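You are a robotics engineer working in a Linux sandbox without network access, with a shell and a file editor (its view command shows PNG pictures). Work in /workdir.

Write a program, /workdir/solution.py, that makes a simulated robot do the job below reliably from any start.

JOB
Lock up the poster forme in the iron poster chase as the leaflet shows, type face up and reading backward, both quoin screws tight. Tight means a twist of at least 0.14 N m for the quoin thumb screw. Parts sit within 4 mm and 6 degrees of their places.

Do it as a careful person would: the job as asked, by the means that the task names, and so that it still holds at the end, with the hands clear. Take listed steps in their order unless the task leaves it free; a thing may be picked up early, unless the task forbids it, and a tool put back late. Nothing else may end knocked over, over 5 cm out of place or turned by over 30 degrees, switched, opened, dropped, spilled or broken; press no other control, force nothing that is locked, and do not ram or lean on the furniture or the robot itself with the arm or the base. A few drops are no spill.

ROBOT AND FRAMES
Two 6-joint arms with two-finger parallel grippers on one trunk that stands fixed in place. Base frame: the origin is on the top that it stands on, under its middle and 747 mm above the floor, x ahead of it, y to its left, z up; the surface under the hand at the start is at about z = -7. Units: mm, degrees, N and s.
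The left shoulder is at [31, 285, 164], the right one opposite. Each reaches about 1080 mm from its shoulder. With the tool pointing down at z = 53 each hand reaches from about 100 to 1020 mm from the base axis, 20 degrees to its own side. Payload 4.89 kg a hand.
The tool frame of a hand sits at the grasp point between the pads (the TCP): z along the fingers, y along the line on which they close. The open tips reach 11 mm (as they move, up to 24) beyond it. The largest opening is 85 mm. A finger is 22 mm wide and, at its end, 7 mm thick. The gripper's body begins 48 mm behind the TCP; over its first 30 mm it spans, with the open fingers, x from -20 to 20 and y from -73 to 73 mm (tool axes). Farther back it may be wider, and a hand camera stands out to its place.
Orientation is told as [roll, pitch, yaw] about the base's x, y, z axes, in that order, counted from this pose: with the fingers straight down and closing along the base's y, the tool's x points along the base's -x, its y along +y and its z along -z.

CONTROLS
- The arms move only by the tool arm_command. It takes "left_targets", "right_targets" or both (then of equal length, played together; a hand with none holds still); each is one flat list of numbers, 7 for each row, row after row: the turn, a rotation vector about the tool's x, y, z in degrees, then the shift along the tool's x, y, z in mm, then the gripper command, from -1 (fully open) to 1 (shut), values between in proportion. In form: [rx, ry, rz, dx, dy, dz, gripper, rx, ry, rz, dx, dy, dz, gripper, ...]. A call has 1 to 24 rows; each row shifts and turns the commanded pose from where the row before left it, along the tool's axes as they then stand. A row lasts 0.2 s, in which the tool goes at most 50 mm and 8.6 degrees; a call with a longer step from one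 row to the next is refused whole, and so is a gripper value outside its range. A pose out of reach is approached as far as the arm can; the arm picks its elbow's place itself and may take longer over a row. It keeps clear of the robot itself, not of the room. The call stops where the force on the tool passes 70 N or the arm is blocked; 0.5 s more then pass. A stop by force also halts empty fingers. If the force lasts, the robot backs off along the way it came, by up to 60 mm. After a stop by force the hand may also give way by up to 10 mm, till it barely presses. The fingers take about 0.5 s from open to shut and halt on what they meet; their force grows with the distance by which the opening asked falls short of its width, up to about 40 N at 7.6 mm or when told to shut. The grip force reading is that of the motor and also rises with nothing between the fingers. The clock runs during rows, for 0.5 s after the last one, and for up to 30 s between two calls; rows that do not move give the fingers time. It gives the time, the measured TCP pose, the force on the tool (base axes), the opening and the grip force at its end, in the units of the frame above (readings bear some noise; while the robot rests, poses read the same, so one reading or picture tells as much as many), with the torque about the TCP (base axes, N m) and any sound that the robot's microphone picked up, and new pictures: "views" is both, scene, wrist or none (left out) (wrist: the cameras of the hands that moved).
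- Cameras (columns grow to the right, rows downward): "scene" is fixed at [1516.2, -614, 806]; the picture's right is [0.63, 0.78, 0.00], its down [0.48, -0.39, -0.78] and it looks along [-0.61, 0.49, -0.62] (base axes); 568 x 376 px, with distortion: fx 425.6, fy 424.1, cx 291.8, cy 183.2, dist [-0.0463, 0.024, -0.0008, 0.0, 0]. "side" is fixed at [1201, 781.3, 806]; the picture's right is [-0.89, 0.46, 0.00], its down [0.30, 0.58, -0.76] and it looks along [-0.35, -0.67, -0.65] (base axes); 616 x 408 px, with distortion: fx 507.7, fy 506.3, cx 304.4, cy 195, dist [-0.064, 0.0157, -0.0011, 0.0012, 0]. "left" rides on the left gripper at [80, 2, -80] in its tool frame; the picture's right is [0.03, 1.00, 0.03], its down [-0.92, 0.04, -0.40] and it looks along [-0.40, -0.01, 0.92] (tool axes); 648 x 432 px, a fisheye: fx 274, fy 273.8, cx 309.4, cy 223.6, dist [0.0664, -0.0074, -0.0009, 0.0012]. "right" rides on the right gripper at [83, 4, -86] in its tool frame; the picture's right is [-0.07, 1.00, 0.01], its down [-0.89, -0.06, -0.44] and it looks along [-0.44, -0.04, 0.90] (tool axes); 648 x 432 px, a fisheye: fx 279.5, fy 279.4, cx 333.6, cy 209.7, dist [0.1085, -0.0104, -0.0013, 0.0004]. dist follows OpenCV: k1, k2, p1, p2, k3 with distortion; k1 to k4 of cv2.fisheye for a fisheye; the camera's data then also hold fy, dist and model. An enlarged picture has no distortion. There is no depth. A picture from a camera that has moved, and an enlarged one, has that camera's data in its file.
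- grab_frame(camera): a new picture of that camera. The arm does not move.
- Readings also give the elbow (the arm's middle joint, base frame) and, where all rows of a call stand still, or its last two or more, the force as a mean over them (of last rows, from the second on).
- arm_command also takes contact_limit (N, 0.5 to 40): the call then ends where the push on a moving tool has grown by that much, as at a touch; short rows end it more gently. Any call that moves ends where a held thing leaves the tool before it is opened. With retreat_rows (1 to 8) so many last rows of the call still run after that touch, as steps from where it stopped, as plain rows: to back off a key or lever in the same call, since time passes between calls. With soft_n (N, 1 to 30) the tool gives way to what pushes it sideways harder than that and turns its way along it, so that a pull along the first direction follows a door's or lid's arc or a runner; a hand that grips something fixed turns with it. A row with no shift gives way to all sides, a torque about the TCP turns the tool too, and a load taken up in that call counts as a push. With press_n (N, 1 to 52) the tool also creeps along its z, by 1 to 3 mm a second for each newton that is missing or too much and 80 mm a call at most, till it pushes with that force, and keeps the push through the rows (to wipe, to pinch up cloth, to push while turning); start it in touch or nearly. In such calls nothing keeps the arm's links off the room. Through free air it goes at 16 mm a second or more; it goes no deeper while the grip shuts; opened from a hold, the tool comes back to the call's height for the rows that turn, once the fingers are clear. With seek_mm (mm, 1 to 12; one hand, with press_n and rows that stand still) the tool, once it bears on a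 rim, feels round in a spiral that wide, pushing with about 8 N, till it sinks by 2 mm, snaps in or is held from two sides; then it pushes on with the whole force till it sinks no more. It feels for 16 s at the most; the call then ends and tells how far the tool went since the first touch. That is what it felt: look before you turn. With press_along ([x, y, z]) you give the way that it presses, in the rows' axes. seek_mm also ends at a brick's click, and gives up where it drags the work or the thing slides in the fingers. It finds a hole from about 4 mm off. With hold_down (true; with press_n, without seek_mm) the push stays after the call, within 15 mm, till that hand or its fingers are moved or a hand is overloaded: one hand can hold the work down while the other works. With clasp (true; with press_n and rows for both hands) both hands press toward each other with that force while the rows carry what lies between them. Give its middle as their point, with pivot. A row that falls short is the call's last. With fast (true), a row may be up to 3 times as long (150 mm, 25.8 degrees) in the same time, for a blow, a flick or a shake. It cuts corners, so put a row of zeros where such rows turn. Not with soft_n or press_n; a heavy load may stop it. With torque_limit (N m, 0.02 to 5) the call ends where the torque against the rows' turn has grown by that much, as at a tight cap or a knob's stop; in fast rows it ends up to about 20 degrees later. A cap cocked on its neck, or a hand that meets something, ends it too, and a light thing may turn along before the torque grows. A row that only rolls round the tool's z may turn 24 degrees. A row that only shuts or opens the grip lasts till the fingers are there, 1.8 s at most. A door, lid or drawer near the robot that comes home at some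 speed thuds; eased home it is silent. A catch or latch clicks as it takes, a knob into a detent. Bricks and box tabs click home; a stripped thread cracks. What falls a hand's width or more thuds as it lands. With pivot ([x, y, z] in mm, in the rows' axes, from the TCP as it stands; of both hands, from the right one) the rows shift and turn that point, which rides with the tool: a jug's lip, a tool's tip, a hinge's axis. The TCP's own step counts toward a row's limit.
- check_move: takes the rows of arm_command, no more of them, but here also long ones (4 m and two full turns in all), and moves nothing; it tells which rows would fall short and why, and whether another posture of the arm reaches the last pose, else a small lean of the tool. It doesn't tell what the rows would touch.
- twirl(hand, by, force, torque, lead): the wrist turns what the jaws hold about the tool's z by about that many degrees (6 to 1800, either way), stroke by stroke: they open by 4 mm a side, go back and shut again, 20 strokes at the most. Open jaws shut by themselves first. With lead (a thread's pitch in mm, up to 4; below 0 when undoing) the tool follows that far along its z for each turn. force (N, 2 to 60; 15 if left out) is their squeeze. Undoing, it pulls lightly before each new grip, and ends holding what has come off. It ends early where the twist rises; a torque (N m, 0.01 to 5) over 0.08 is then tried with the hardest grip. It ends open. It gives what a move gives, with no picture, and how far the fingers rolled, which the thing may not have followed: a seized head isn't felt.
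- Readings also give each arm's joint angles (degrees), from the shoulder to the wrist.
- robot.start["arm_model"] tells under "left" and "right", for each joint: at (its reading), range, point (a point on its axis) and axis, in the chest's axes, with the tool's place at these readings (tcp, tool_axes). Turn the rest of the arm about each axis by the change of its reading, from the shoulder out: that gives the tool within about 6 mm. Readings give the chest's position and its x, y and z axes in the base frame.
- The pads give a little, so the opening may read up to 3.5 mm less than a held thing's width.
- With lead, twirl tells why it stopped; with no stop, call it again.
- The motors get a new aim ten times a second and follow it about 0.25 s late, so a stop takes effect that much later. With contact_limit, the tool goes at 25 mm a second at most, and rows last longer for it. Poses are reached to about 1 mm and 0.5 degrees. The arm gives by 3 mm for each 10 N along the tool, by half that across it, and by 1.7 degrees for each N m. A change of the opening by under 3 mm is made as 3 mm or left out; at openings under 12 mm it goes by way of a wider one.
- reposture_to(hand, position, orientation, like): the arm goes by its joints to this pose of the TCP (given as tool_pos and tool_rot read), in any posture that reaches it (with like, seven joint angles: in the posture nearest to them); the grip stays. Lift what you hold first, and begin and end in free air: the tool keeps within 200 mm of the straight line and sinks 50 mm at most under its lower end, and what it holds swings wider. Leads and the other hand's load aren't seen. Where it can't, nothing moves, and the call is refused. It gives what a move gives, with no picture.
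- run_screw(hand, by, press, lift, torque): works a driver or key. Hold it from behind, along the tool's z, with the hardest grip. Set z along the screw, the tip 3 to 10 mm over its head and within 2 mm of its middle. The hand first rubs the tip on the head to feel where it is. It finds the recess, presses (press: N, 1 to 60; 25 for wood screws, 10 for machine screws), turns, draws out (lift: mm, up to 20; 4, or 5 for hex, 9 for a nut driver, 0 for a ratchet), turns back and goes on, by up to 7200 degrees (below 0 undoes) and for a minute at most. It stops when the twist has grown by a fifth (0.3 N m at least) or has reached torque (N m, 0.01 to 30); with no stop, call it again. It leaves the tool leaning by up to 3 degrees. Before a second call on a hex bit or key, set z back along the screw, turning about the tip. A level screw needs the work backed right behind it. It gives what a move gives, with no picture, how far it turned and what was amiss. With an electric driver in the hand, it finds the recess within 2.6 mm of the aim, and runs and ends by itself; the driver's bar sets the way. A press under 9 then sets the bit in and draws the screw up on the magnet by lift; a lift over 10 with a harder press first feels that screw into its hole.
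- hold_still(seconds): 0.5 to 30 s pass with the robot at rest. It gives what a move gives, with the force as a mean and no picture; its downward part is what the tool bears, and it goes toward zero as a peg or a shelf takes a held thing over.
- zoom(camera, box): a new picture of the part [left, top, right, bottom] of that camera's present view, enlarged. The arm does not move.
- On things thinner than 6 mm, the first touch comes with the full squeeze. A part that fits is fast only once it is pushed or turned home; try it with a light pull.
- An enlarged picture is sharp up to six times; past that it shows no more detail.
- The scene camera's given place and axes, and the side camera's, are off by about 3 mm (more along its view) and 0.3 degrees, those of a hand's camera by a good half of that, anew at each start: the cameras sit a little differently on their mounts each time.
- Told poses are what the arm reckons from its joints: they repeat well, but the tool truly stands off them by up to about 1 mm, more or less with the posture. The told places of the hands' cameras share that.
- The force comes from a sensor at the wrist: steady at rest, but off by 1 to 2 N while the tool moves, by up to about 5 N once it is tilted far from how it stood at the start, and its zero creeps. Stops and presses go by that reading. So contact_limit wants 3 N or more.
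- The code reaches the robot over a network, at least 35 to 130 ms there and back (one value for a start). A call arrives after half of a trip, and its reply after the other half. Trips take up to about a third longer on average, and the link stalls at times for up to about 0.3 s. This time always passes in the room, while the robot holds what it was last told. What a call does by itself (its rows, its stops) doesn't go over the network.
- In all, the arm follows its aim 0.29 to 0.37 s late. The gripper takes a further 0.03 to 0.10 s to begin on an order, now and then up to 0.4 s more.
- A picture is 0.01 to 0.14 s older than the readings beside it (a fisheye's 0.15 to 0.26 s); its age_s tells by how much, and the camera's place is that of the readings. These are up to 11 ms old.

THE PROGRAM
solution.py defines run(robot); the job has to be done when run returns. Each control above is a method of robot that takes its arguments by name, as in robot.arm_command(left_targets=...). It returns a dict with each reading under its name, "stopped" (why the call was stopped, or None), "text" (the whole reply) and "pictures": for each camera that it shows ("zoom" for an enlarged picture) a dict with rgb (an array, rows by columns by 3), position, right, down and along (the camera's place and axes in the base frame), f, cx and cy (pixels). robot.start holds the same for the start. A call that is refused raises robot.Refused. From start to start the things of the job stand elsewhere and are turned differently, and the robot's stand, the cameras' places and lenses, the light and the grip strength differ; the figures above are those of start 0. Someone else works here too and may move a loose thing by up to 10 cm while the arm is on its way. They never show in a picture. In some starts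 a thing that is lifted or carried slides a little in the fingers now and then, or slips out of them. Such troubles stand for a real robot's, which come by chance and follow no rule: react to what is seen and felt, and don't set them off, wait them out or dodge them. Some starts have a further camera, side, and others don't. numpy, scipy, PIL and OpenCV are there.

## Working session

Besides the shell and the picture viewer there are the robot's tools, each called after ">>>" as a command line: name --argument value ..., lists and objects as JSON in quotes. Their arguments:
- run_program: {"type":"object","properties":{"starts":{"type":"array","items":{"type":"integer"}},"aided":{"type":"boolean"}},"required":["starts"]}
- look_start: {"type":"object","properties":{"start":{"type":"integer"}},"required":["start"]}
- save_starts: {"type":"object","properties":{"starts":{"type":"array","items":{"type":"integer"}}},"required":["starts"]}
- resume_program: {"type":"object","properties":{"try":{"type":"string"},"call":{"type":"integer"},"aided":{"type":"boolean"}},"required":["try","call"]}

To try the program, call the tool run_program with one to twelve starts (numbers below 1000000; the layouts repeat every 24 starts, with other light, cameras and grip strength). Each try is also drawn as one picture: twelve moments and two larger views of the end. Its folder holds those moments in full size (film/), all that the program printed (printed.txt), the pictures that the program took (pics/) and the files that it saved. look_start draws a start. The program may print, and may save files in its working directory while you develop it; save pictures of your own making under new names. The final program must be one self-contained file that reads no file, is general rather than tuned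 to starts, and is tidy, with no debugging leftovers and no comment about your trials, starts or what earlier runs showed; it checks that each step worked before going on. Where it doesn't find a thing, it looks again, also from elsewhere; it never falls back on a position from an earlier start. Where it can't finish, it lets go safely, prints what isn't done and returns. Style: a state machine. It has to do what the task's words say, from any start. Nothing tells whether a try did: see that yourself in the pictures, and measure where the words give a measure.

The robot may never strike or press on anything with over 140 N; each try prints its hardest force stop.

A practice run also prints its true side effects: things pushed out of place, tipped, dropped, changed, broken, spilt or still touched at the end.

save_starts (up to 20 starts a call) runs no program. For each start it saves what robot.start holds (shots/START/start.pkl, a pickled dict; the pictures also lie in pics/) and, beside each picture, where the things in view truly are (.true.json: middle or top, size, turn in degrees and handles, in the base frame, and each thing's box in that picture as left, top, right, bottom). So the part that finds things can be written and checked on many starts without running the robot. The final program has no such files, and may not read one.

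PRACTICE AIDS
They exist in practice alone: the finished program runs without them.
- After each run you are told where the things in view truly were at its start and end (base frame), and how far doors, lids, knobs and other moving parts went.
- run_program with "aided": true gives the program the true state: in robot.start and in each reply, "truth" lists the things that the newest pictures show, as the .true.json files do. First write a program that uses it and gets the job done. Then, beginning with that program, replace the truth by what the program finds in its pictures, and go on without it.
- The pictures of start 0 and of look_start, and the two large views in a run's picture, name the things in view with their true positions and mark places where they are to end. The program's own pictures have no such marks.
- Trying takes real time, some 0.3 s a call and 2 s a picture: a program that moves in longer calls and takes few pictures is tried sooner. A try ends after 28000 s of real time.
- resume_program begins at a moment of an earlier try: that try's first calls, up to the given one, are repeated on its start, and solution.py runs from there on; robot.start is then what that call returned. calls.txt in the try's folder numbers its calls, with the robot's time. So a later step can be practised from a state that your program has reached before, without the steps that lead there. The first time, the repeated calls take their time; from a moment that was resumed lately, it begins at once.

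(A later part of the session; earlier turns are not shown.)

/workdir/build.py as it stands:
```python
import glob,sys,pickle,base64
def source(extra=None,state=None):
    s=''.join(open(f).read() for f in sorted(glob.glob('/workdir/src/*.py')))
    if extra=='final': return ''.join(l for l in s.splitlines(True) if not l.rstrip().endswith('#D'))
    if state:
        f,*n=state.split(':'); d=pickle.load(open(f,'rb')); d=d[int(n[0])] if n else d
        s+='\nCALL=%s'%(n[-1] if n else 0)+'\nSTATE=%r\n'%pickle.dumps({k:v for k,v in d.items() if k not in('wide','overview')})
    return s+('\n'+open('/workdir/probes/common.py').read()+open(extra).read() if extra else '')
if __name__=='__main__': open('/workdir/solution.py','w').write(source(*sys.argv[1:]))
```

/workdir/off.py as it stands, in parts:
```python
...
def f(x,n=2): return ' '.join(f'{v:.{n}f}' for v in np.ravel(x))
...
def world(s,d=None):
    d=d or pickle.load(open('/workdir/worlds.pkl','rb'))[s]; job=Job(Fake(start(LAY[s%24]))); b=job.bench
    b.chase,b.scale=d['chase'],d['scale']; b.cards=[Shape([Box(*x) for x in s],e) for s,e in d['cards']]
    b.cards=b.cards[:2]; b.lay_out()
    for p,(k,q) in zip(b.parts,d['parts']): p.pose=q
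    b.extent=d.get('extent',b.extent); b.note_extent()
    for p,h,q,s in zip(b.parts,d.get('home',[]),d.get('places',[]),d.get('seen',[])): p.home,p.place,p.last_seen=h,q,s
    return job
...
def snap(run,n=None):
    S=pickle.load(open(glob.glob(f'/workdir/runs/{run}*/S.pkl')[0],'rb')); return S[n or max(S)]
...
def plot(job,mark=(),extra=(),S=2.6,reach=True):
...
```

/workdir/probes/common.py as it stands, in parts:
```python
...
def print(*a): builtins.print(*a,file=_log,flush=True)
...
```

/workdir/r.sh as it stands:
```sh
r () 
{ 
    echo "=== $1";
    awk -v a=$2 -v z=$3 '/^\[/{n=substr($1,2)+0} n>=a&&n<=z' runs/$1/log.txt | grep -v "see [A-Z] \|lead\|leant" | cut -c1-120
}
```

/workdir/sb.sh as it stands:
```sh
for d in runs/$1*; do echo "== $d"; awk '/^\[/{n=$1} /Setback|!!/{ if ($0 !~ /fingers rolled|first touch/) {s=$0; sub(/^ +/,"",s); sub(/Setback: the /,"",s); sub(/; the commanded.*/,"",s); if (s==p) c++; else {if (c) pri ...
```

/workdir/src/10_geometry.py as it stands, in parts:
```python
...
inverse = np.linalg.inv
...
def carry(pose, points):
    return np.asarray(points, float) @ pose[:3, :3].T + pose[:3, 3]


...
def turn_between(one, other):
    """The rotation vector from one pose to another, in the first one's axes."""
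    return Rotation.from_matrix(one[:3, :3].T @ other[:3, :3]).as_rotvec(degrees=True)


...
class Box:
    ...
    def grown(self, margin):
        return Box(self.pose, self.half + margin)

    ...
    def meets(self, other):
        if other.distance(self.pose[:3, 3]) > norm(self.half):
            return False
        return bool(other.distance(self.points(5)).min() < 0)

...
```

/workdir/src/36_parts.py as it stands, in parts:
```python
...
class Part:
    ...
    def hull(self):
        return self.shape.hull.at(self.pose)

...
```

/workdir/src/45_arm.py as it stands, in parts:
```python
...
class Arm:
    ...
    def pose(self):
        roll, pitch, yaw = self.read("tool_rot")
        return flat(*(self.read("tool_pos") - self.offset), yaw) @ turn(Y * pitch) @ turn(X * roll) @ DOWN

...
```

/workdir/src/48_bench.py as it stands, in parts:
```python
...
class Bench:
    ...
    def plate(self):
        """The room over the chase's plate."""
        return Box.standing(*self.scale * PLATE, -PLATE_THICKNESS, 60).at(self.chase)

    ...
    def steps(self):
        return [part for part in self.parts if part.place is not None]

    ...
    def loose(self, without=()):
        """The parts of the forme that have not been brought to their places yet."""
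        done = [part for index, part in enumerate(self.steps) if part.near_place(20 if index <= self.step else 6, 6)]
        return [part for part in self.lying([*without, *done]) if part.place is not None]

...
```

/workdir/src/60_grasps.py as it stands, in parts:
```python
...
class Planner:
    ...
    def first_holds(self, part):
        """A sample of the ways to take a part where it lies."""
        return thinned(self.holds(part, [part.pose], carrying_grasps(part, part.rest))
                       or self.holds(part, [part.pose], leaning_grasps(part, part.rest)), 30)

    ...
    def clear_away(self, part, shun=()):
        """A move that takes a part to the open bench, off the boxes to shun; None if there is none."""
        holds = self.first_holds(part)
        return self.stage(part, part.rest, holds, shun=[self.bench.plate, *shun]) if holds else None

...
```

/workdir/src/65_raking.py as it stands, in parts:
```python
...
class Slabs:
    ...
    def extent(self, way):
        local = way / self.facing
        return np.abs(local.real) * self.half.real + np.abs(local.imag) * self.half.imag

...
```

>>> run_program --starts '[106,111,112,113,114,115,116,117,118,119,96,99]'

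```text
start 106: the program ran to its end; ended at 1377 s after 796 calls; force stops 0; side effects: none; picture: runs/027_start106/film.png
truly, at the start (base frame, mm): poster letter p middle [740.0, -526.0, 10.0], turned -71.0 degrees; poster letter r middle [637.0, -303.0, 10.0], turned 91.0 degrees; poster letter i middle [668.0, -374.0, 10.0], turned 61.0 degrees; poster letter n middle [743.0, -316.0, 10.0], turned -91.0 degrees; poster letter t middle [805.0, -429.0, 10.0], turned -1.0 degrees; poster letter s middle [654.0, -198.0, 10.0], turned -92.0 degrees; poster letter a middle [729.0, -230.0, 10.0], turned -137.0 degrees; poster letter l middle [965.0, -206.0, 10.0], turned -2.0 degrees; poster letter e middle [639.0, -487.0, 10.0], turned -88.0 degrees; beech furniture stick middle [843.0, 476.0, 6.0], turned -32.0 degrees; beech furniture stick middle [759.0, 185.0, 6.0], turned 82.0 degrees; brass rule middle [988.0, 16.0, 10.0], turned 65.0 degrees; red side stick middle [688.0, 224.0, 6.0], turned 75.0 degrees; steel quoin middle [960.0, 206.0, 10.0], turned 24.0 degrees; steel quoin middle [889.0, -432.0, 10.0], turned 100.0 degrees; quoin thumb screw middle [926.0, 58.0, 11.0], turned -29.0 degrees
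truly, at the end (base frame, mm): poster letter p middle [711.0, 6.0, 22.0], turned 83.0 degrees; poster letter r middle [707.0, -27.0, 22.0], turned 83.0 degrees; poster letter i middle [704.0, -52.0, 22.0], turned 83.0 degrees; poster letter n middle [701.0, -78.0, 22.0], turned 83.0 degrees; poster letter t middle [697.0, -111.0, 22.0], turned 83.0 degrees; poster letter s middle [776.0, -5.0, 22.0], turned 83.0 degrees; poster letter a middle [771.0, -44.0, 22.0], turned 83.0 degrees; poster letter l middle [767.0, -81.0, 22.0], turned 83.0 degrees; poster letter e middle [763.0, -116.0, 22.0], turned 83.0 degrees; beech furniture stick middle [805.0, -64.0, 18.0], turned -97.0 degrees; beech furniture stick middle [669.0, -47.0, 18.0], turned 83.0 degrees; brass rule middle [737.0, -56.0, 22.0], turned 83.0 degrees; red side stick middle [758.0, 27.0, 18.0], turned -8.0 degrees; steel quoin middle [761.0, 46.0, 23.0], turned -8.0 degrees; steel quoin middle [826.0, -67.0, 23.0], turned -97.0 degrees; quoin thumb screw middle [761.0, 46.0, 35.0], turned -176.0 degrees
locked {12: 2}

start 111: the program ran to its end; ended at 1467 s after 744 calls; force stops 0; side effects: none; picture: runs/027_start111/film.png
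truly, at the start (base frame, mm): poster letter p middle [874.0, -364.0, 9.0], turned 130.0 degrees; poster letter r middle [666.0, -331.0, 9.0], turned -155.0 degrees; poster letter i middle [703.0, -466.0, 9.0], turned 160.0 degrees; poster letter n middle [704.0, -248.0, 9.0], turned -164.0 degrees; poster letter t middle [884.0, -442.0, 9.0], turned 75.0 degrees; poster letter s middle [641.0, -250.0, 9.0], turned 95.0 degrees; poster letter a middle [928.0, -105.0, 9.0], turned -156.0 degrees; poster letter l middle [905.0, -252.0, 9.0], turned 146.0 degrees; poster letter e middle [829.0, -259.0, 9.0], turned -79.0 degrees; beech furniture stick middle [962.0, 66.0, 6.0], turned 154.0 degrees; beech furniture stick middle [708.0, 138.0, 6.0], turned 70.0 degrees; brass rule middle [855.0, 427.0, 9.0], turned -138.0 degrees; red side stick middle [610.0, 166.0, 6.0], turned 97.0 degrees; steel quoin middle [834.0, 249.0, 10.0], turned -150.0 degrees; steel quoin middle [784.0, -566.0, 10.0], turned 154.0 degrees; quoin thumb screw middle [615.0, 332.0, 11.0], turned 68.0 degrees
truly, at the end (base frame, mm): poster letter p middle [673.0, -41.0, 21.0], turned 93.0 degrees; poster letter r middle [674.0, -71.0, 21.0], turned 93.0 degrees; poster letter i middle [676.0, -95.0, 21.0], turned -87.0 degrees; poster letter n middle [677.0, -119.0, 21.0], turned 93.0 degrees; poster letter t middle [678.0, -150.0, 21.0], turned 93.0 degrees; poster letter s middle [734.0, -40.0, 21.0], turned 93.0 degrees; poster letter a middle [736.0, -77.0, 21.0], turned 93.0 degrees; poster letter l middle [737.0, -112.0, 21.0], turned 93.0 degrees; poster letter e middle [739.0, -144.0, 21.0], turned 93.0 degrees; beech furniture stick middle [769.0, -90.0, 17.0], turned 93.0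 degrees; beech furniture stick middle [643.0, -97.0, 17.0], turned 93.0 degrees; brass rule middle [706.0, -93.0, 21.0], turned 93.0 degrees; red side stick middle [713.0, -15.0, 17.0], turned -178.0 degrees; steel quoin middle [712.0, 3.0, 21.0], turned -178.0 degrees; steel quoin middle [788.0, -89.0, 21.0], turned -88.0 degrees; quoin thumb screw middle [712.0, 3.0, 33.0], turned 81.0 degrees
locked {12: 2, 16: 3}

start 112: the program ran to its end; ended at 1019 s after 640 calls; force stops 0; side effects: none; picture: runs/027_start112/film.png
truly, at the start (base frame, mm): poster letter p middle [824.0, -278.0, 9.0], turned -179.0 degrees; poster letter r middle [665.0, -300.0, 9.0], turned -157.0 degrees; poster letter i middle [1027.0, -258.0, 9.0], turned -24.0 degrees; poster letter n middle [579.0, -43.0, 9.0], turned -110.0 degrees; poster letter t middle [835.0, -383.0, 9.0], turned 115.0 degrees; poster letter s middle [792.0, -210.0, 9.0], turned 20.0 degrees; poster letter a middle [906.0, -450.0, 9.0], turned -7.0 degrees; poster letter l middle [922.0, -210.0, 9.0], turned 169.0 degrees; poster letter e middle [672.0, -379.0, 9.0], turned 4.0 degrees; beech furniture stick middle [951.0, 116.0, 5.0], turned 51.0 degrees; beech furniture stick middle [778.0, 198.0, 5.0], turned 54.0 degrees; brass rule middle [702.0, 464.0, 9.0], turned -121.0 degrees; red side stick middle [680.0, 201.0, 5.0], turned 95.0 degrees; steel quoin middle [997.0, 372.0, 9.0], turned -35.0 degrees; steel quoin middle [742.0, -524.0, 9.0], turned 4.0 degrees; quoin thumb screw middle [876.0, 278.0, 11.0], turned -5.0 degrees
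truly, at the end (base frame, mm): poster letter p middle [824.0, -278.0, 9.0], turned -179.0 degrees; poster letter r middle [665.0, -300.0, 9.0], turned -157.0 degrees; poster letter i middle [968.0, -200.0, 9.0], turned -44.0 degrees; poster letter n middle [602.0, -60.0, 9.0], turned -90.0 degrees; poster letter t middle [735.0, -230.0, 9.0], turned 179.0 degrees; poster letter s middle [792.0, -210.0, 9.0], turned 20.0 degrees; poster letter a middle [906.0, -450.0, 9.0], turned -7.0 degrees; poster letter l middle [922.0, -210.0, 9.0], turned 169.0 degrees; poster letter e middle [672.0, -379.0, 9.0], turned 4.0 degrees; beech furniture stick middle [951.0, 116.0, 5.0], turned 51.0 degrees; beech furniture stick middle [692.0, -38.0, 17.0], turned -91.0 degrees; brass rule middle [702.0, 464.0, 9.0], turned -121.0 degrees; red side stick middle [767.0, -23.0, 17.0], turned -122.0 degrees; steel quoin middle [997.0, 372.0, 9.0], turned -35.0 degrees; steel quoin middle [742.0, -524.0, 9.0], turned 4.0 degrees; quoin thumb screw middle [876.0, 278.0, 11.0], turned -5.0 degrees
Not done: the letter T is not in its place {1: 18}

start 113: the program ran to its end; ended at 1180 s after 783 calls; force stops 0; side effects: none; picture: runs/027_start113/film.png
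truly, at the start (base frame, mm): poster letter p middle [933.0, -464.0, 2.0], turned -50.0 degrees; poster letter r middle [975.0, -355.0, 2.0], turned -25.0 degrees; poster letter i middle [982.0, -160.0, 2.0], turned -161.0 degrees; poster letter n middle [857.0, -360.0, 2.0], turned 134.0 degrees; poster letter t middle [782.0, -603.0, 2.0], turned -127.0 degrees; poster letter s middle [674.0, -423.0, 2.0], turned -136.0 degrees; poster letter a middle [740.0, -314.0, 2.0], turned 16.0 degrees; poster letter l middle [664.0, -331.0, 2.0], turned -24.0 degrees; poster letter e middle [785.0, -458.0, 2.0], turned -63.0 degrees; beech furniture stick middle [938.0, 179.0, -1.0], turned 72.0 degrees; beech furniture stick middle [1021.0, 1.0, -1.0], turned -124.0 degrees; brass rule middle [709.0, 126.0, 2.0], turned 107.0 degrees; red side stick middle [649.0, 134.0, -1.0], turned 89.0 degrees; steel quoin middle [827.0, 111.0, 3.0], turned 84.0 degrees; steel quoin middle [743.0, -517.0, 3.0], turned 179.0 degrees; quoin thumb screw middle [961.0, 376.0, 4.0], turned 42.0 degrees
truly, at the end (base frame, mm): poster letter p middle [700.0, -79.0, 15.0], turned 89.0 degrees; poster letter r middle [699.0, -112.0, 15.0], turned 89.0 degrees; poster letter i middle [699.0, -137.0, 15.0], turned -91.0 degrees; poster letter n middle [699.0, -163.0, 15.0], turned 89.0 degrees; poster letter t middle [698.0, -196.0, 15.0], turned 89.0 degrees; poster letter s middle [765.0, -83.0, 15.0], turned 89.0 degrees; poster letter a middle [765.0, -122.0, 15.0], turned 89.0 degrees; poster letter l middle [764.0, -160.0, 15.0], turned 89.0 degrees; poster letter e middle [764.0, -194.0, 15.0], turned 89.0 degrees; beech furniture stick middle [664.0, -137.0, 11.0], turned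 89.0 degrees; beech furniture stick middle [800.0, -138.0, 11.0], turned -91.0 degrees; brass rule middle [732.0, -137.0, 15.0], turned 89.0 degrees; red side stick middle [744.0, -54.0, 11.0], turned 179.0 degrees; steel quoin middle [744.0, -33.0, 16.0], turned 180.0 degrees; steel quoin middle [821.0, -138.0, 16.0], turned -91.0 degrees; quoin thumb screw middle [930.0, 222.0, 4.0], turned -25.0 degrees
Not done: the screw is not in its place {11: 2, 15: 3, 16: 24}

start 114: the program ran to its end; ended at 1731 s after 925 calls; force stops 0; side effects: none; picture: runs/027_start114/film.png
truly, at the start (base frame, mm): poster letter p middle [917.0, -360.0, 5.0], turned -31.0 degrees; poster letter r middle [807.0, -342.0, 5.0], turned -51.0 degrees; poster letter i middle [941.0, -430.0, 5.0], turned 170.0 degrees; poster letter n middle [888.0, -281.0, 5.0], turned 83.0 degrees; poster letter t middle [721.0, -510.0, 5.0], turned -58.0 degrees; poster letter s middle [731.0, -262.0, 5.0], turned -150.0 degrees; poster letter a middle [801.0, -244.0, 5.0], turned -21.0 degrees; poster letter l middle [949.0, -127.0, 5.0], turned -20.0 degrees; poster letter e middle [663.0, -269.0, 5.0], turned -86.0 degrees; beech furniture stick middle [747.0, 184.0, 2.0], turned 77.0 degrees; beech furniture stick middle [901.0, 87.0, 2.0], turned -83.0 degrees; brass rule middle [808.0, 209.0, 5.0], turned 101.0 degrees; red side stick middle [704.0, 214.0, 2.0], turned 86.0 degrees; steel quoin middle [830.0, 515.0, 6.0], turned 159.0 degrees; steel quoin middle [807.0, -164.0, 6.0], turned -18.0 degrees; quoin thumb screw middle [963.0, 68.0, 7.0], turned -157.0 degrees
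truly, at the end (base frame, mm): poster letter p middle [735.0, 32.0, 17.0], turned 87.0 degrees; poster letter r middle [733.0, 4.0, 17.0], turned 87.0 degrees; poster letter i middle [732.0, -19.0, 17.0], turned 87.0 degrees; poster letter n middle [731.0, -42.0, 17.0], turned 87.0 degrees; poster letter t middle [729.0, -71.0, 17.0], turned 87.0 degrees; poster letter s middle [793.0, 27.0, 17.0], turned 87.0 degrees; poster letter a middle [791.0, -8.0, 17.0], turned 87.0 degrees; poster letter l middle [789.0, -41.0, 17.0], turned 87.0 degrees; poster letter e middle [787.0, -72.0, 17.0], turned 87.0 degrees; beech furniture stick middle [701.0, -17.0, 13.0], turned 87.0 degrees; beech furniture stick middle [821.0, -24.0, 13.0], turned -94.0 degrees; brass rule middle [761.0, -20.0, 17.0], turned -93.0 degrees; red side stick middle [776.0, 53.0, 13.0], turned -4.0 degrees; steel quoin middle [778.0, 70.0, 17.0], turned 176.0 degrees; steel quoin middle [840.0, -25.0, 17.0], turned 85.0 degrees; quoin thumb screw middle [778.0, 70.0, 28.0], turned -87.0 degrees
locked {7: 3, 15: 2}

start 115: the program ran to its end; ended at 3554 s after 2085 calls; force stops 0; side effects: none; picture: runs/027_start115/film.png
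truly, at the start (base frame, mm): poster letter p middle [850.0, -323.0, 10.0], turned 176.0 degrees; poster letter r middle [963.0, -278.0, 10.0], turned 92.0 degrees; poster letter i middle [1048.0, -323.0, 10.0], turned 135.0 degrees; poster letter n middle [682.0, -490.0, 10.0], turned 88.0 degrees; poster letter t middle [674.0, -243.0, 10.0], turned 89.0 degrees; poster letter s middle [703.0, -352.0, 10.0], turned -12.0 degrees; poster letter a middle [760.0, -290.0, 10.0], turned 32.0 degrees; poster letter l middle [794.0, -390.0, 10.0], turned -146.0 degrees; poster letter e middle [645.0, -375.0, 10.0], turned 6.0 degrees; beech furniture stick middle [1009.0, 251.0, 6.0], turned -153.0 degrees; beech furniture stick middle [948.0, -8.0, 6.0], turned 40.0 degrees; brass rule middle [728.0, 154.0, 10.0], turned -92.0 degrees; red side stick middle [866.0, -550.0, 6.0], turned 51.0 degrees; steel quoin middle [826.0, 114.0, 10.0], turned 104.0 degrees; steel quoin middle [902.0, -156.0, 10.0], turned -106.0 degrees; quoin thumb screw middle [674.0, 131.0, 11.0], turned -165.0 degrees
truly, at the end (base frame, mm): poster letter p middle [719.0, -70.0, 21.0], turned 88.0 degrees; poster letter r middle [718.0, -100.0, 21.0], turned 88.0 degrees; poster letter i middle [717.0, -124.0, 21.0], turned -92.0 degrees; poster letter n middle [716.0, -148.0, 21.0], turned 88.0 degrees; poster letter t middle [715.0, -178.0, 21.0], turned 88.0 degrees; poster letter s middle [779.0, -75.0, 21.0], turned 88.0 degrees; poster letter a middle [778.0, -111.0, 21.0], turned 88.0 degrees; poster letter l middle [777.0, -146.0, 21.0], turned 88.0 degrees; poster letter e middle [775.0, -178.0, 21.0], turned 88.0 degrees; beech furniture stick middle [810.0, -127.0, 18.0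], turned 88.0 degrees; beech furniture stick middle [684.0, -123.0, 18.0], turned 88.0 degrees; brass rule middle [747.0, -125.0, 21.0], turned -92.0 degrees; red side stick middle [760.0, -48.0, 18.0], turned -2.0 degrees; steel quoin middle [790.0, 49.0, 10.0], turned 162.0 degrees; steel quoin middle [830.0, -128.0, 22.0], turned -93.0 degrees; quoin thumb screw middle [790.0, 49.0, 21.0], turned 130.0 degrees
Not done: the quoin is not in its place {14: 22, 16: 7}

start 116: the program ran to its end; ended at 1727 s after 903 calls; force stops 0; side effects: none; picture: runs/027_start116/film.png
truly, at the start (base frame, mm): poster letter p middle [877.0, -322.0, 11.0], turned 139.0 degrees; poster letter r middle [1031.0, -125.0, 11.0], turned -119.0 degrees; poster letter i middle [663.0, -343.0, 11.0], turned 45.0 degrees; poster letter n middle [861.0, -214.0, 11.0], turned 106.0 degrees; poster letter t middle [766.0, -175.0, 11.0], turned -3.0 degrees; poster letter s middle [681.0, -229.0, 11.0], turned -125.0 degrees; poster letter a middle [994.0, -47.0, 11.0], turned 98.0 degrees; poster letter l middle [801.0, -340.0, 11.0], turned -162.0 degrees; poster letter e middle [798.0, -269.0, 11.0], turned -95.0 degrees; beech furniture stick middle [840.0, 215.0, 7.0], turned 84.0 degrees; beech furniture stick middle [1015.0, 272.0, 7.0], turned -148.0 degrees; brass rule middle [959.0, 137.0, 11.0], turned -62.0 degrees; red side stick middle [785.0, 234.0, 7.0], turned 78.0 degrees; steel quoin middle [889.0, 533.0, 11.0], turned 10.0 degrees; steel quoin middle [862.0, -452.0, 11.0], turned 7.0 degrees; quoin thumb screw middle [942.0, 370.0, 13.0], turned -128.0 degrees
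truly, at the end (base frame, mm): poster letter p middle [748.0, 40.0, 22.0], turned 85.0 degrees; poster letter r middle [746.0, 10.0, 22.0], turned 85.0 degrees; poster letter i middle [744.0, -13.0, 22.0], turned 85.0 degrees; poster letter n middle [742.0, -37.0, 22.0], turned 85.0 degrees; poster letter t middle [739.0, -67.0, 22.0], turned 85.0 degrees; poster letter s middle [808.0, 32.0, 22.0], turned 85.0 degrees; poster letter a middle [805.0, -4.0, 22.0], turned 85.0 degrees; poster letter l middle [802.0, -38.0, 22.0], turned 85.0 degrees; poster letter e middle [799.0, -70.0, 22.0], turned 85.0 degrees; beech furniture stick middle [711.0, -10.0, 19.0], turned -95.0 degrees; beech furniture stick middle [836.0, -21.0, 19.0], turned -95.0 degrees; brass rule middle [774.0, -15.0, 22.0], turned -95.0 degrees; red side stick middle [791.0, 60.0, 19.0], turned -6.0 degrees; steel quoin middle [791.0, 78.0, 23.0], turned -6.0 degrees; steel quoin middle [855.0, -23.0, 23.0], turned 84.0 degrees; quoin thumb screw middle [855.0, -23.0, 34.0], turned 10.0 degrees
locked {}

start 117: the program ran to its end; ended at 1093 s after 516 calls; force stops 0; side effects: none; picture: runs/027_start117/film.png
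truly, at the start (base frame, mm): poster letter p middle [1072.0, -89.0, 6.0], turned -85.0 degrees; poster letter r middle [755.0, -176.0, 6.0], turned 26.0 degrees; poster letter i middle [999.0, -101.0, 6.0], turned 68.0 degrees; poster letter n middle [739.0, -435.0, 6.0], turned 49.0 degrees; poster letter t middle [911.0, -373.0, 6.0], turned -62.0 degrees; poster letter s middle [950.0, -33.0, 6.0], turned 70.0 degrees; poster letter a middle [786.0, -84.0, 6.0], turned -99.0 degrees; poster letter l middle [906.0, -111.0, 6.0], turned 139.0 degrees; poster letter e middle [729.0, -270.0, 6.0], turned 74.0 degrees; beech furniture stick middle [759.0, 356.0, 2.0], turned -89.0 degrees; beech furniture stick middle [974.0, 78.0, 2.0], turned -85.0 degrees; brass rule middle [802.0, 285.0, 6.0], turned 87.0 degrees; red side stick middle [697.0, 464.0, 2.0], turned 98.0 degrees; steel quoin middle [877.0, 294.0, 6.0], turned -93.0 degrees; steel quoin middle [841.0, -283.0, 6.0], turned -34.0 degrees; quoin thumb screw middle [847.0, 393.0, 7.0], turned -158.0 degrees
truly, at the end (base frame, mm): poster letter p middle [1072.0, -89.0, 6.0], turned -85.0 degrees; poster letter r middle [755.0, -176.0, 6.0], turned 26.0 degrees; poster letter i middle [999.0, -101.0, 6.0], turned 68.0 degrees; poster letter n middle [739.0, -435.0, 6.0], turned 49.0 degrees; poster letter t middle [911.0, -373.0, 6.0], turned -62.0 degrees; poster letter s middle [950.0, -33.0, 6.0], turned 70.0 degrees; poster letter a middle [786.0, -84.0, 6.0], turned -99.0 degrees; poster letter l middle [906.0, -111.0, 6.0], turned 139.0 degrees; poster letter e middle [729.0, -270.0, 6.0], turned 74.0 degrees; beech furniture stick middle [759.0, 356.0, 2.0], turned -89.0 degrees; beech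 furniture stick middle [974.0, 78.0, 2.0], turned -85.0 degrees; brass rule middle [802.0, 285.0, 6.0], turned 87.0 degrees; red side stick middle [697.0, 464.0, 2.0], turned 98.0 degrees; steel quoin middle [877.0, 294.0, 6.0], turned -93.0 degrees; steel quoin middle [841.0, -283.0, 6.0], turned -34.0 degrees; quoin thumb screw middle [847.0, 393.0, 7.0], turned -158.0 degrees
Not done: the chase was not found {0: 19}

start 118: the program ran to its end; ended at 1261 s after 667 calls; force stops 0; side effects: none; picture: runs/027_start118/film.png
truly, at the start (base frame, mm): poster letter p middle [1009.0, -110.0, 7.0], turned -154.0 degrees; poster letter r middle [700.0, -276.0, 7.0], turned 16.0 degrees; poster letter i middle [752.0, -514.0, 7.0], turned -174.0 degrees; poster letter n middle [901.0, -359.0, 7.0], turned -112.0 degrees; poster letter t middle [967.0, -513.0, 7.0], turned 166.0 degrees; poster letter s middle [1011.0, -255.0, 7.0], turned 79.0 degrees; poster letter a middle [798.0, -269.0, 7.0], turned 75.0 degrees; poster letter l middle [961.0, -378.0, 7.0], turned 4.0 degrees; poster letter e middle [993.0, -193.0, 7.0], turned -18.0 degrees; beech furniture stick middle [843.0, 139.0, 3.0], turned -92.0 degrees; beech furniture stick middle [682.0, 134.0, 3.0], turned -89.0 degrees; brass rule middle [1027.0, 299.0, 7.0], turned -75.0 degrees; red side stick middle [742.0, 189.0, 3.0], turned -105.0 degrees; steel quoin middle [790.0, 434.0, 7.0], turned 144.0 degrees; steel quoin middle [808.0, -408.0, 7.0], turned -69.0 degrees; quoin thumb screw middle [872.0, 244.0, 9.0], turned 167.0 degrees
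truly, at the end (base frame, mm): poster letter p middle [758.0, -49.0, 18.0], turned 92.0 degrees; poster letter r middle [759.0, -78.0, 18.0], turned 92.0 degrees; poster letter i middle [759.0, -101.0, 18.0], turned -88.0 degrees; poster letter n middle [760.0, -125.0, 18.0], turned 92.0 degrees; poster letter t middle [761.0, -154.0, 18.0], turned 92.0 degrees; poster letter s middle [1011.0, -255.0, 7.0], turned 79.0 degrees; poster letter a middle [798.0, -269.0, 7.0], turned 75.0 degrees; poster letter l middle [961.0, -378.0, 7.0], turned 4.0 degrees; poster letter e middle [928.0, -246.0, 7.0], turned -43.0 degrees; beech furniture stick middle [728.0, -102.0, 15.0], turned -88.0 degrees; beech furniture stick middle [851.0, -80.0, 15.0], turned -88.0 degrees; brass rule middle [789.0, -100.0, 18.0], turned -88.0 degrees; red side stick middle [713.0, 150.0, 3.0], turned 122.0 degrees; steel quoin middle [790.0, 434.0, 7.0], turned 144.0 degrees; steel quoin middle [808.0, -408.0, 7.0], turned -69.0 degrees; quoin thumb screw middle [872.0, 244.0, 9.0], turned 167.0 degrees
Not done: the letter E is not in its place {1: 10, 7: 19}

start 119: the program ran to its end; ended at 363 s after 162 calls; force stops 0; side effects: none; picture: runs/027_start119/film.png
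truly, at the start (base frame, mm): poster letter p middle [929.0, -56.0, 11.0], turned -112.0 degrees; poster letter r middle [792.0, -218.0, 11.0], turned 49.0 degrees; poster letter i middle [897.0, -371.0, 11.0], turned -94.0 degrees; poster letter n middle [866.0, -193.0, 11.0], turned -80.0 degrees; poster letter t middle [702.0, -509.0, 11.0], turned -91.0 degrees; poster letter s middle [870.0, -527.0, 11.0], turned 31.0 degrees; poster letter a middle [683.0, -242.0, 11.0], turned 24.0 degrees; poster letter l middle [752.0, -284.0, 11.0], turned 61.0 degrees; poster letter e middle [907.0, -276.0, 11.0], turned -78.0 degrees; beech furniture stick middle [1001.0, 111.0, 8.0], turned 109.0 degrees; beech furniture stick middle [777.0, 182.0, 8.0], turned 76.0 degrees; brass rule middle [736.0, 425.0, 11.0], turned 91.0 degrees; red side stick middle [685.0, 215.0, 8.0], turned -94.0 degrees; steel quoin middle [866.0, 154.0, 12.0], turned 84.0 degrees; steel quoin middle [686.0, -376.0, 12.0], turned -5.0 degrees; quoin thumb screw middle [895.0, 48.0, 13.0], turned 143.0 degrees
truly, at the end (base frame, mm): poster letter p middle [929.0, -56.0, 11.0], turned -112.0 degrees; poster letter r middle [792.0, -218.0, 11.0], turned 49.0 degrees; poster letter i middle [897.0, -371.0, 11.0], turned -94.0 degrees; poster letter n middle [866.0, -193.0, 11.0], turned -80.0 degrees; poster letter t middle [702.0, -509.0, 11.0], turned -91.0 degrees; poster letter s middle [870.0, -527.0, 11.0], turned 31.0 degrees; poster letter a middle [683.0, -242.0, 11.0], turned 24.0 degrees; poster letter l middle [752.0, -284.0, 11.0], turned 61.0 degrees; poster letter e middle [907.0, -276.0, 11.0], turned -78.0 degrees; beech furniture stick middle [1001.0, 111.0, 8.0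], turned 109.0 degrees; beech furniture stick middle [777.0, 182.0, 8.0], turned 76.0 degrees; brass rule middle [736.0, 425.0, 11.0], turned 91.0 degrees; red side stick middle [685.0, 215.0, 8.0], turned -94.0 degrees; steel quoin middle [866.0, 154.0, 12.0], turned 84.0 degrees; steel quoin middle [686.0, -376.0, 12.0], turned -5.0 degrees; quoin thumb screw middle [895.0, 48.0, 13.0], turned 143.0 degrees
Not done: the beech stick is not in its place {0: 22}

start 96: the program ran to its end; ended at 621 s after 297 calls; force stops 0; side effects: none; picture: runs/027_start96/film.png
truly, at the start (base frame, mm): poster letter p middle [978.0, 9.0, 5.0], turned -169.0 degrees; poster letter r middle [1035.0, -88.0, 5.0], turned -88.0 degrees; poster letter i middle [1070.0, -278.0, 5.0], turned -137.0 degrees; poster letter n middle [797.0, -385.0, 5.0], turned 136.0 degrees; poster letter t middle [814.0, -306.0, 5.0], turned -156.0 degrees; poster letter s middle [717.0, -246.0, 5.0], turned -169.0 degrees; poster letter a middle [882.0, -384.0, 5.0], turned 33.0 degrees; poster letter l middle [749.0, -311.0, 5.0], turned -66.0 degrees; poster letter e middle [889.0, -196.0, 5.0], turned 155.0 degrees; beech furniture stick middle [864.0, 286.0, 2.0], turned 176.0 degrees; beech furniture stick middle [680.0, 167.0, 2.0], turned -79.0 degrees; brass rule middle [911.0, 153.0, 5.0], turned -2.0 degrees; red side stick middle [782.0, 174.0, 2.0], turned -79.0 degrees; steel quoin middle [731.0, 226.0, 6.0], turned -74.0 degrees; steel quoin middle [788.0, -524.0, 6.0], turned -110.0 degrees; quoin thumb screw middle [654.0, 497.0, 7.0], turned 153.0 degrees
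truly, at the end (base frame, mm): poster letter p middle [917.0, 83.0, 5.0], turned -153.0 degrees; poster letter r middle [944.0, -196.0, 5.0], turned -102.0 degrees; poster letter i middle [913.0, -251.0, 5.0], turned -83.0 degrees; poster letter n middle [797.0, -385.0, 5.0], turned 136.0 degrees; poster letter t middle [814.0, -306.0, 5.0], turned -156.0 degrees; poster letter s middle [717.0, -246.0, 5.0], turned -169.0 degrees; poster letter a middle [882.0, -384.0, 5.0], turned 33.0 degrees; poster letter l middle [749.0, -311.0, 5.0], turned -66.0 degrees; poster letter e middle [889.0, -196.0, 5.0], turned 155.0 degrees; beech furniture stick middle [708.0, -73.0, 14.0], turned -84.0 degrees; beech furniture stick middle [680.0, 167.0, 2.0], turned -79.0 degrees; brass rule middle [911.0, 157.0, 5.0], turned -1.0 degrees; red side stick middle [886.0, 132.0, 2.0], turned -2.0 degrees; steel quoin middle [731.0, 226.0, 6.0], turned -75.0 degrees; steel quoin middle [788.0, -524.0, 6.0], turned -110.0 degrees; quoin thumb screw middle [654.0, 497.0, 7.0], turned 153.0 degrees
Not done: the letter T is not in its place {1: 18}

start 99: the program ran to its end; ended at 1159 s after 710 calls; force stops 0; side effects: none; picture: runs/027_start99/film.png
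truly, at the start (base frame, mm): poster letter p middle [905.0, -445.0, 9.0], turned 137.0 degrees; poster letter r middle [696.0, -293.0, 9.0], turned -7.0 degrees; poster letter i middle [815.0, -258.0, 9.0], turned 97.0 degrees; poster letter n middle [954.0, -318.0, 9.0], turned -137.0 degrees; poster letter t middle [800.0, -472.0, 9.0], turned -17.0 degrees; poster letter s middle [678.0, -369.0, 9.0], turned -63.0 degrees; poster letter a middle [974.0, -159.0, 9.0], turned -81.0 degrees; poster letter l middle [776.0, -321.0, 9.0], turned 5.0 degrees; poster letter e middle [983.0, -467.0, 9.0], turned -13.0 degrees; beech furniture stick middle [886.0, 147.0, 5.0], turned 90.0 degrees; beech furniture stick middle [998.0, 333.0, 5.0], turned 6.0 degrees; brass rule middle [834.0, 142.0, 9.0], turned 84.0 degrees; red side stick middle [762.0, 121.0, 5.0], turned -83.0 degrees; steel quoin middle [1041.0, -40.0, 9.0], turned 83.0 degrees; steel quoin middle [784.0, -593.0, 9.0], turned -37.0 degrees; quoin thumb screw middle [841.0, 390.0, 11.0], turned 126.0 degrees
truly, at the end (base frame, mm): poster letter p middle [751.0, -70.0, 21.0], turned 83.0 degrees; poster letter r middle [747.0, -101.0, 21.0], turned 83.0 degrees; poster letter i middle [745.0, -125.0, 21.0], turned -97.0 degrees; poster letter n middle [742.0, -149.0, 21.0], turned 83.0 degrees; poster letter t middle [738.0, -179.0, 21.0], turned 83.0 degrees; poster letter s middle [811.0, -81.0, 21.0], turned 83.0 degrees; poster letter a middle [807.0, -117.0, 21.0], turned 83.0 degrees; poster letter l middle [805.0, -152.0, 21.0], turned 83.0 degrees; poster letter e middle [801.0, -184.0, 21.0], turned 83.0 degrees; beech furniture stick middle [841.0, -135.0, 17.0], turned 84.0 degrees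; beech furniture stick middle [712.0, -120.0, 17.0], turned -97.0 degrees; brass rule middle [775.0, -127.0, 21.0], turned 83.0 degrees; red side stick middle [798.0, -34.0, 17.0], turned 173.0 degrees; steel quoin middle [929.0, -255.0, 9.0], turned 77.0 degrees; steel quoin middle [784.0, -593.0, 9.0], turned -37.0 degrees; quoin thumb screw middle [841.0, 390.0, 11.0], turned 126.0 degrees
Not done: the side stick is not in its place {7: 3, 12: 19}
```

```bash
cd /workdir && bash sb.sh 027 | cut -c1-150 | awk '/^==/{n=0} n++<14'
```

```text
== runs/027_start106
[499] left arm has no room where it is to go.
== runs/027_start111
[8] !! 9 the left upper arm leant on something, up to 12 N
[434] !! 443 stopped in row 3 (left hand): the held thing left the tool
[434] beech stick has slipped out of the jaws.
[489] side stick is not where it was.
[603] !! 607 the left upper arm leant on something, up to 20 N
[603] !! 608 the left upper arm leant on something, up to 18 N
[628] !! 641 stopped in row 6 (left hand): the held thing left the tool
[628] screw has slipped out of the jaws.
== runs/027_start112
[174] Setback: something is in the way of the side stick. x2
[236] letter T does not go down into the chase. x9
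== runs/027_start113
[183] letter I is not where it was.
[540] beech stick is not where it was.
[679] !! 692 stopped in row 6 (left hand): the held thing left the tool
[679] screw has slipped out of the jaws.
[760] Setback: no hand can take the screw.
[766] screw is out of reach. x3
== runs/027_start114
[760] screw is not where it was.
== runs/027_start115
[1963] quoin is not where it was. x3
[2000] quoin was not found. x2
== runs/027_start116

== runs/027_start117
[8] chase is out of reach. x15
== runs/027_start118
[181] letter L is not where it was.
[268] letter P is not where it was.
[301] letter L is not where it was.
[662] Setback: no hand can get the E to its place. x15
== runs/027_start119
[57] screw was not found. x3
== runs/027_start96
[290] Setback: there is nowhere to put the side stick down. x14
== runs/027_start99
[681] side stick is not where it was.
[706] Setback: no hand can take the side stick. x13
```

```bash
cd /workdir && source r.sh; r 027_start112 0 240 | grep -v "hold\|grip" | head -60; r 027_start117 0 30 | head -8; r 027_start119 0 60 | head; r 027_start99 671 706 | head -20; r 027_start113 745 766 | head -20
```

```text
=== 027_start112
[0] GET_BEARINGS None t 0.0
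chase 0.90037763
card 0.84 0.83
card 0.87 0.51
[8] MEASURE_CHASE None t 5.4
bed right 9.2 [-0.4  0.3  0.9] 11.8
bed left 9.8 [-0.4 -0.2  0.6] 11.8
calibrated 0.96 0.954 [array([0.1, 0.3, 0. ]), array([-0.1, -0.3,  0.6])]
card 0.85 0.85
card 0.88 0.50
[46] SURVEY None t 79.3
[57] SEARCH N t 106.6
  see beech stick 0.77 moved 0.1 -0.1 0.0 at 158.2 -257.0
  see beech stick 0.72 moved -0.4 -0.0 0.0 at 158.1 -256.6
  see quoin 0.95 moved 0.6 0.2 -0.2 at -226.9 -321.1
  see screw 0.89 moved -0.0 -0.1 0.0 at 318.6 -37.5
  see screw 0.88 moved 0.1 -0.1 0.0 at 226.2 -167.8
  see quoin 0.93 moved -0.2 -0.2 0.0 at -226.7 -320.9
  see quoin 0.91 moved -0.1 -0.4 -0.0 at -485.6 84.7
  found 578 -43 -2 -109 1.00
[83] PLAN beech stick t 181.6
  beech stick left 48 9 in
  see beech stick 0.90 moved 0.1 0.6 -0.0 at 238.6 -83.6
  lowered -0.1 off -0.1 -0.8 -0.1 F 0.5 -1.0 -0.2
  slid 0.5 -17.4 0.8 F -0.4 0.2 -0.6
  see beech stick 0.87 moved 0.0 -0.4 0.3 at 0.1 -17.5
[105] PUSH beech stick t 219.6
  pushed True open 50 19.8 19.9 F 1.0 0.1 -0.3
  see beech stick 0.86 moved 0.6 0.5 -0.3 at 0.7 -0.6
[114] RAKE T t 235.9
  swept N right None 7 32 err 0.8 0.0 0.5 to 582 -56 -76
[123] SEARCH N t 256.8
  found 578 -60 -2 84 1.00
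[126] RAKE T t 260.4
  side stick right 342 22 stage
  see side stick 0.84 moved 0.9 -0.2 0.5 at 87.1 -163.4
  lowered 0.2 off 0.4 0.9 0.2 F -1.6 -0.9 0.3
[147] RAKE T t 322.0
  side stick left -37 0 rake
  see side stick 0.79 moved -0.5 1.1 0.0 at 53.6 -178.2
[158] RAKE None t 370.0
  swept N left side stick 13 32 err 0.2 0.4 0.3 to 602 -57 91
[171] SEARCH N t 394.3
  found 601 -60 -2 -90 1.00
[174] RAKE None t 398.2
  lowered 15.7 off 1.1 -0.3 15.7 F -0.8 0.3 1.7
Setback: something is in the way of the side stick.
[181] RECOVER None t 410.5
  lowered 13.9 off 1.0 -0.1 13.9 F -1.1 0.5 1.0
Setback: something is in the way of the side stick.
[189] RECOVER None t 422.4
  lowered 12.3 off 0.8 0.2 12.3 F -1.1 0.7 1.6
  see side stick 0.83 moved 1.4 -2.0 1.1 at -1.1 59.7
[201] RAKE T t 437.4
  side stick right -199 0 rake
  see side stick 0.88 moved 0.0 1.2 0.0 at -1.1 58.5
[212] RAKE None t 465.1
  swept I right side stick 31 96 err -0.1 0.2 0.2 to 972 -201 -50
[223] SEARCH I t 482.8
=== 027_start117
[0] GET_BEARINGS None t 0.0
chase 0.8990558
card 0.82 0.78
card 0.81 0.62
[8] MEASURE_CHASE None t 4.7
Setback: the chase is out of reach.
=== 027_start119
[0] GET_BEARINGS None t 0.0
chase 0.83233756
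card 0.71 0.67
card 0.76 0.60
[8] MEASURE_CHASE None t 5.0
bed right 11.6 [0.4 0.3 0.9] 10.6
bed left 11.8 [0.2 0.2 1.1] 10.6
calibrated 0.93 1.015 [array([-0.1,  0.1,  0. ]), array([ 0.1, -0. ,  0.2])]
card 0.75 0.74
=== 027_start99
[681] PLAN side stick t 1084.9
  side stick left 30 0 in
  see side stick 0.79 moved -0.3 -0.8 0.2 at -52.0 -148.2
  grip 15.7 15.6 63.2 err -0.4 0.0 -0.5 F -1.2 -0.5 -0.6 lean 0
  hold -0.1 0.2 -0.2 r -0.0 0.2 -0.0 0.88 0.80 0.80
  hold 0.0 0.0 -0.5 r -0.0 0.2 0.3 0.76 0.72 0.73
  see side stick 0.14 moved -0.2 -1.0 -0.7 at 0.2 -1.7
Setback: the side stick is not where it was.
[703] RECOVER side stick t 1116.5
[703] SEARCH side stick t 1116.5
  found 798 -33 9 -7 1.00
[706] PUSH side stick t 1120.8
[706] PLAN side stick t 1120.8
Setback: no hand can take the side stick.
[706] RECOVER side stick t 1120.8
[706] PUSH side stick t 1120.8
[706] PLAN side stick t 1120.8
Setback: no hand can take the side stick.
[706] RECOVER side stick t 1120.8
=== 027_start113
[749] PLAN screw t 1117.5
  see screw 0.78 moved -0.5 0.0 0.0 at 258.9 -217.6
  swept screw left None 18 48 err 0.3 -0.2 -0.4 to 928 210 101
[757] SEARCH screw t 1137.5
  found 930 222 19 49 -1.00
[760] PLAN screw t 1142.3
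Setback: no hand can take the screw.
[760] RECOVER screw t 1142.3
[760] INSPECT screw t 1142.3
  see beech stick 0.92 moved 0.1 -0.2 -0.0 at -0.1 0.1
  see rule 0.88 moved 0.0 -0.1 -0.1 at 0.1 0.6
  see beech stick 0.84 moved -0.2 -0.2 0.0 at -0.0 -0.1
  see side stick 0.89 moved -0.0 -0.3 -0.0 at 0.3 0.2
  see quoin 0.88 moved -1.0 -0.6 0.0 at -0.8 0.3
  see quoin 0.93 moved -0.0 -0.3 0.0 at 0.7 -0.9
  see screw 0.80 moved -0.6 -0.2 0.0 at -0.7 0.7
[766] RAKE screw t 1153.5
Setback: the screw is out of reach.
[766] RECOVER screw t 1153.5
```

```bash
cd /workdir && grep -n "TIGHTEN" runs/027_start115/log.txt | head -3;  awk '/^\[/{n=substr($1,2)+0} n>=690&&n<=900' runs/027_start115/log.txt | grep -v "see [A-Z] \|see beech\|see rule\|hold" | cut -c1-110 | head -70
```

```text
280:[734] TIGHTEN screw t 1085.6
290:[763] TIGHTEN screw t 1285.6
301:[799] TIGHTEN screw t 1493.2
[711] PLAN screw t 1040.8
  screw left 62 30 in
  see screw 0.84 moved 0.7 0.2 0.0 at 155.5 91.3
  grip 24.3 24.4 66.1 err 0.2 0.2 0.0 F -2.0 -1.3 1.0 lean 0
  lowered -0.4 off -0.3 -0.2 -0.4 F -1.1 -0.3 0.5
  sunk -2.3 3.8 -7.0
  see screw 0.87 moved -3.8 -1.9 0.0 at -2.0 3.7
[734] TIGHTEN screw t 1085.6
  see screw 0.91 moved 0.1 0.0 0.0 at -0.5 1.3
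  twirl None 720.0 0.2 -0.5 -0.8 35.6
  twirl None 720.0 -0.3 -0.7 -3.8 35.6
  twirl None 720.0 0.7 0.2 -5.2 35.6
  !! 748 fingers rolled: 108.0 strokes: 3 stopped: the twist at the wrist rose to the torque asked for
  twirl the twist at the wrist rose to the torque asked for 108.0 1.1 -1.1 -6.6 35.9
  twist 0.075 66.0 24.4
  twist 0.080 66.9 24.4
  twist 0.350 67.6 24.4
[763] TIGHTEN screw t 1285.6
  see screw 0.83 moved -0.5 -0.5 0.0 at -2.5 4.2
  twirl None 720.0 5.7 0.2 -1.5 35.6
  twirl None 720.0 5.3 0.3 0.3 36.4
  twirl None 720.0 5.2 0.5 -2.6 35.6
  !! 781 fingers rolled: 120.0 strokes: 3 stopped: the twist at the wrist rose to the torque asked for
  twirl the twist at the wrist rose to the torque asked for 120.0 5.0 1.2 -5.9 35.6
  twist 0.055 76.1 24.4
  twist 0.070 77.0 24.4
  twist 0.065 77.9 24.4
  twist 0.335 78.6 24.4
[799] TIGHTEN screw t 1493.2
  see screw 0.87 moved 0.4 1.1 0.0 at -1.3 3.8
  !! 806 fingers rolled: 1.0 strokes: 2 stopped: the twist at the wrist rose to the torque asked for
  twirl the twist at the wrist rose to the torque asked for 1.0 -0.4 0.0 0.5 35.6
  twist 0.095 -18.4 23.9
  twist 0.110 -17.2 23.9
  twist 0.245 -16.7 23.9
[821] TIGHTEN screw t 1533.8
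  see screw 0.90 moved -0.7 -0.2 0.0 at -1.6 4.5
  !! 828 fingers rolled: 1.0 strokes: 2 stopped: the twist at the wrist rose to the torque asked for
  twirl the twist at the wrist rose to the torque asked for 1.0 0.2 0.2 1.3 35.9
  twist 0.070 -15.0 24.4
  twist 0.045 -14.1 24.4
  twist 0.115 -13.1 24.4
  twist 0.535 -12.6 24.4
[846] TIGHTEN screw t 1577.6
  see screw 0.86 moved -0.6 0.2 0.0 at -1.4 5.1
  !! 853 fingers rolled: 1.0 strokes: 2 stopped: the twist at the wrist rose to the torque asked for
  twirl the twist at the wrist rose to the torque asked for 1.0 0.1 0.2 -0.2 35.9
  twist 0.075 -4.1 24.4
  twist 0.055 -3.2 24.4
  twist 0.095 -2.3 24.4
  twist 0.095 -1.1 24.4
  twist 0.535 -0.9 24.4
[874] TIGHTEN screw t 1624.0
  see screw 0.86 moved -0.4 0.1 0.0 at -1.3 5.5
  !! 882 fingers rolled: 1.0 strokes: 2 stopped: the twist at the wrist rose to the torque asked for
  twirl the twist at the wrist rose to the torque asked for 1.0 0.1 0.1 0.8 35.9
  twist 0.080 -2.4 24.4
  twist 0.050 -1.5 24.4
  twist 0.095 -0.7 24.4
  twist 0.490 -0.4 24.4
[900] TIGHTEN screw t 1663.0
  see screw 0.89 moved -0.9 -0.3 0.0 at -1.7 6.4
  !! 912 fingers rolled: 1.0 strokes: 2 stopped: the twist at the wrist rose to the torque asked for
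  twirl the twist at the wrist rose to the torque asked for 1.0 2.5 0.0 0.9 35.9
  twist 0.090 -16.5 24.4
  twist 0.090 -15.6 24.4
  twist 0.105 -14.5 24.4
  twist 0.315 -14.0 24.4
```

```bash
cd /workdir && export OMP_NUM_THREADS=1 OPENBLAS_NUM_THREADS=1; grep -h "leant" runs/027_start111/calls2.txt | cut -c1-150; grep -E "^(8|9|10|60[3-9]) " runs/027_start111/calls2.txt | cut -c1-80; cat > t.py <<'E'
from off import *
ims=[]
for s,n,i,st in ((112,236,12,1),(118,662,11,7),(96,290,12,1),(99,706,12,12),(119,57,15,0),(111,603,15,15)):
    job=world(s,snap(f'027_start{s}',n)); b=job.bench; b.step=st; P=job.planner; p=b.steps[i]
    if p.pose is not None:
        H=P.first_holds(p); print(s,p.kind,f(carry(inverse(p.place),p.pose[:3,3])),f(turn_between(p.place,p.pose)),p in b.loose(),b.plate.meets(p.hull.grown(-9)),len(H),P.clear_away(p) is not None)
    im=plot(job,[p]); cv2.polylines(im,[np.int32((b.extent[:,::-1]-[-780,250])/2.6)],True,(0,160,0)); ims.append(im[40:])
cv2.imwrite('v/a.png',np.vstack([np.hstack(ims[i:i+2]) for i in (0,2,4)]))
E
python t.py
```

```text
9 left arm_command 449.9 365.6 420.3 P -12 269 420 0 0 0 F -0.5 -0.7 0.5 o 85.2 the left upper arm leant on something, up to 12 N
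607 left arm_command 637.5 410.7 70.5 P -18 416 70 7 14 61 F -0.9 0.9 0.6 o 42.0 the left upper arm leant on something, up to 20 N
608 left arm_command 637.6 410.7 69.6 P -18 418 70 7 13 61 F -1.1 0.5 0.2 o 42.0 the left upper arm leant on something, up to 18 N
9 left arm_command 449.9 365.6 420.3 P -12 269 420 0 0 0 F -0.5 -0.7 0.5 o 85.2 
10 right arm_command 672.4 -108.3 204.1 P 15 540 204 8 2 165 F 0.2 0.2 0.5 o 85.
604 left arm_command 637.9 411.5 78.8 P -18 416 79 8 13 61 F -1.1 0.4 0.6 o 59.2
605 left arm_command 638.0 411.3 78.7 P -18 417 79 7 13 61 F -0.8 0.3 0.5 o 59.2
607 left arm_command 637.5 410.7 70.5 P -18 416 70 7 14 61 F -0.9 0.9 0.6 o 42.0
608 left arm_command 637.6 410.7 69.6 P -18 418 70 7 13 61 F -1.1 0.5 0.2 o 42.0
609 left arm_command 638.1 410.0 70.5 P -18 418 70 7 13 61 F -1.2 0.6 0.0 o 42.0
112 side stick -0.70 57.46 0.00 0.00 0.00 59.62 True False 60 True
118 beech stick 17.47 -1.72 0.00 0.00 0.00 0.02 True False 52 True
96 side stick -131.93 396.89 -12.40 -0.00 -0.00 -119.56 True False 30 True
99 side stick -0.47 -18.81 0.00 0.00 0.00 179.23 False False 0 False
119 screw 192.27 124.41 -9.13 178.95 -19.40 -0.00 True False 0 False
111 screw 503.90 120.50 -35.18 0.00 0.00 43.58 True False 30 True
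```

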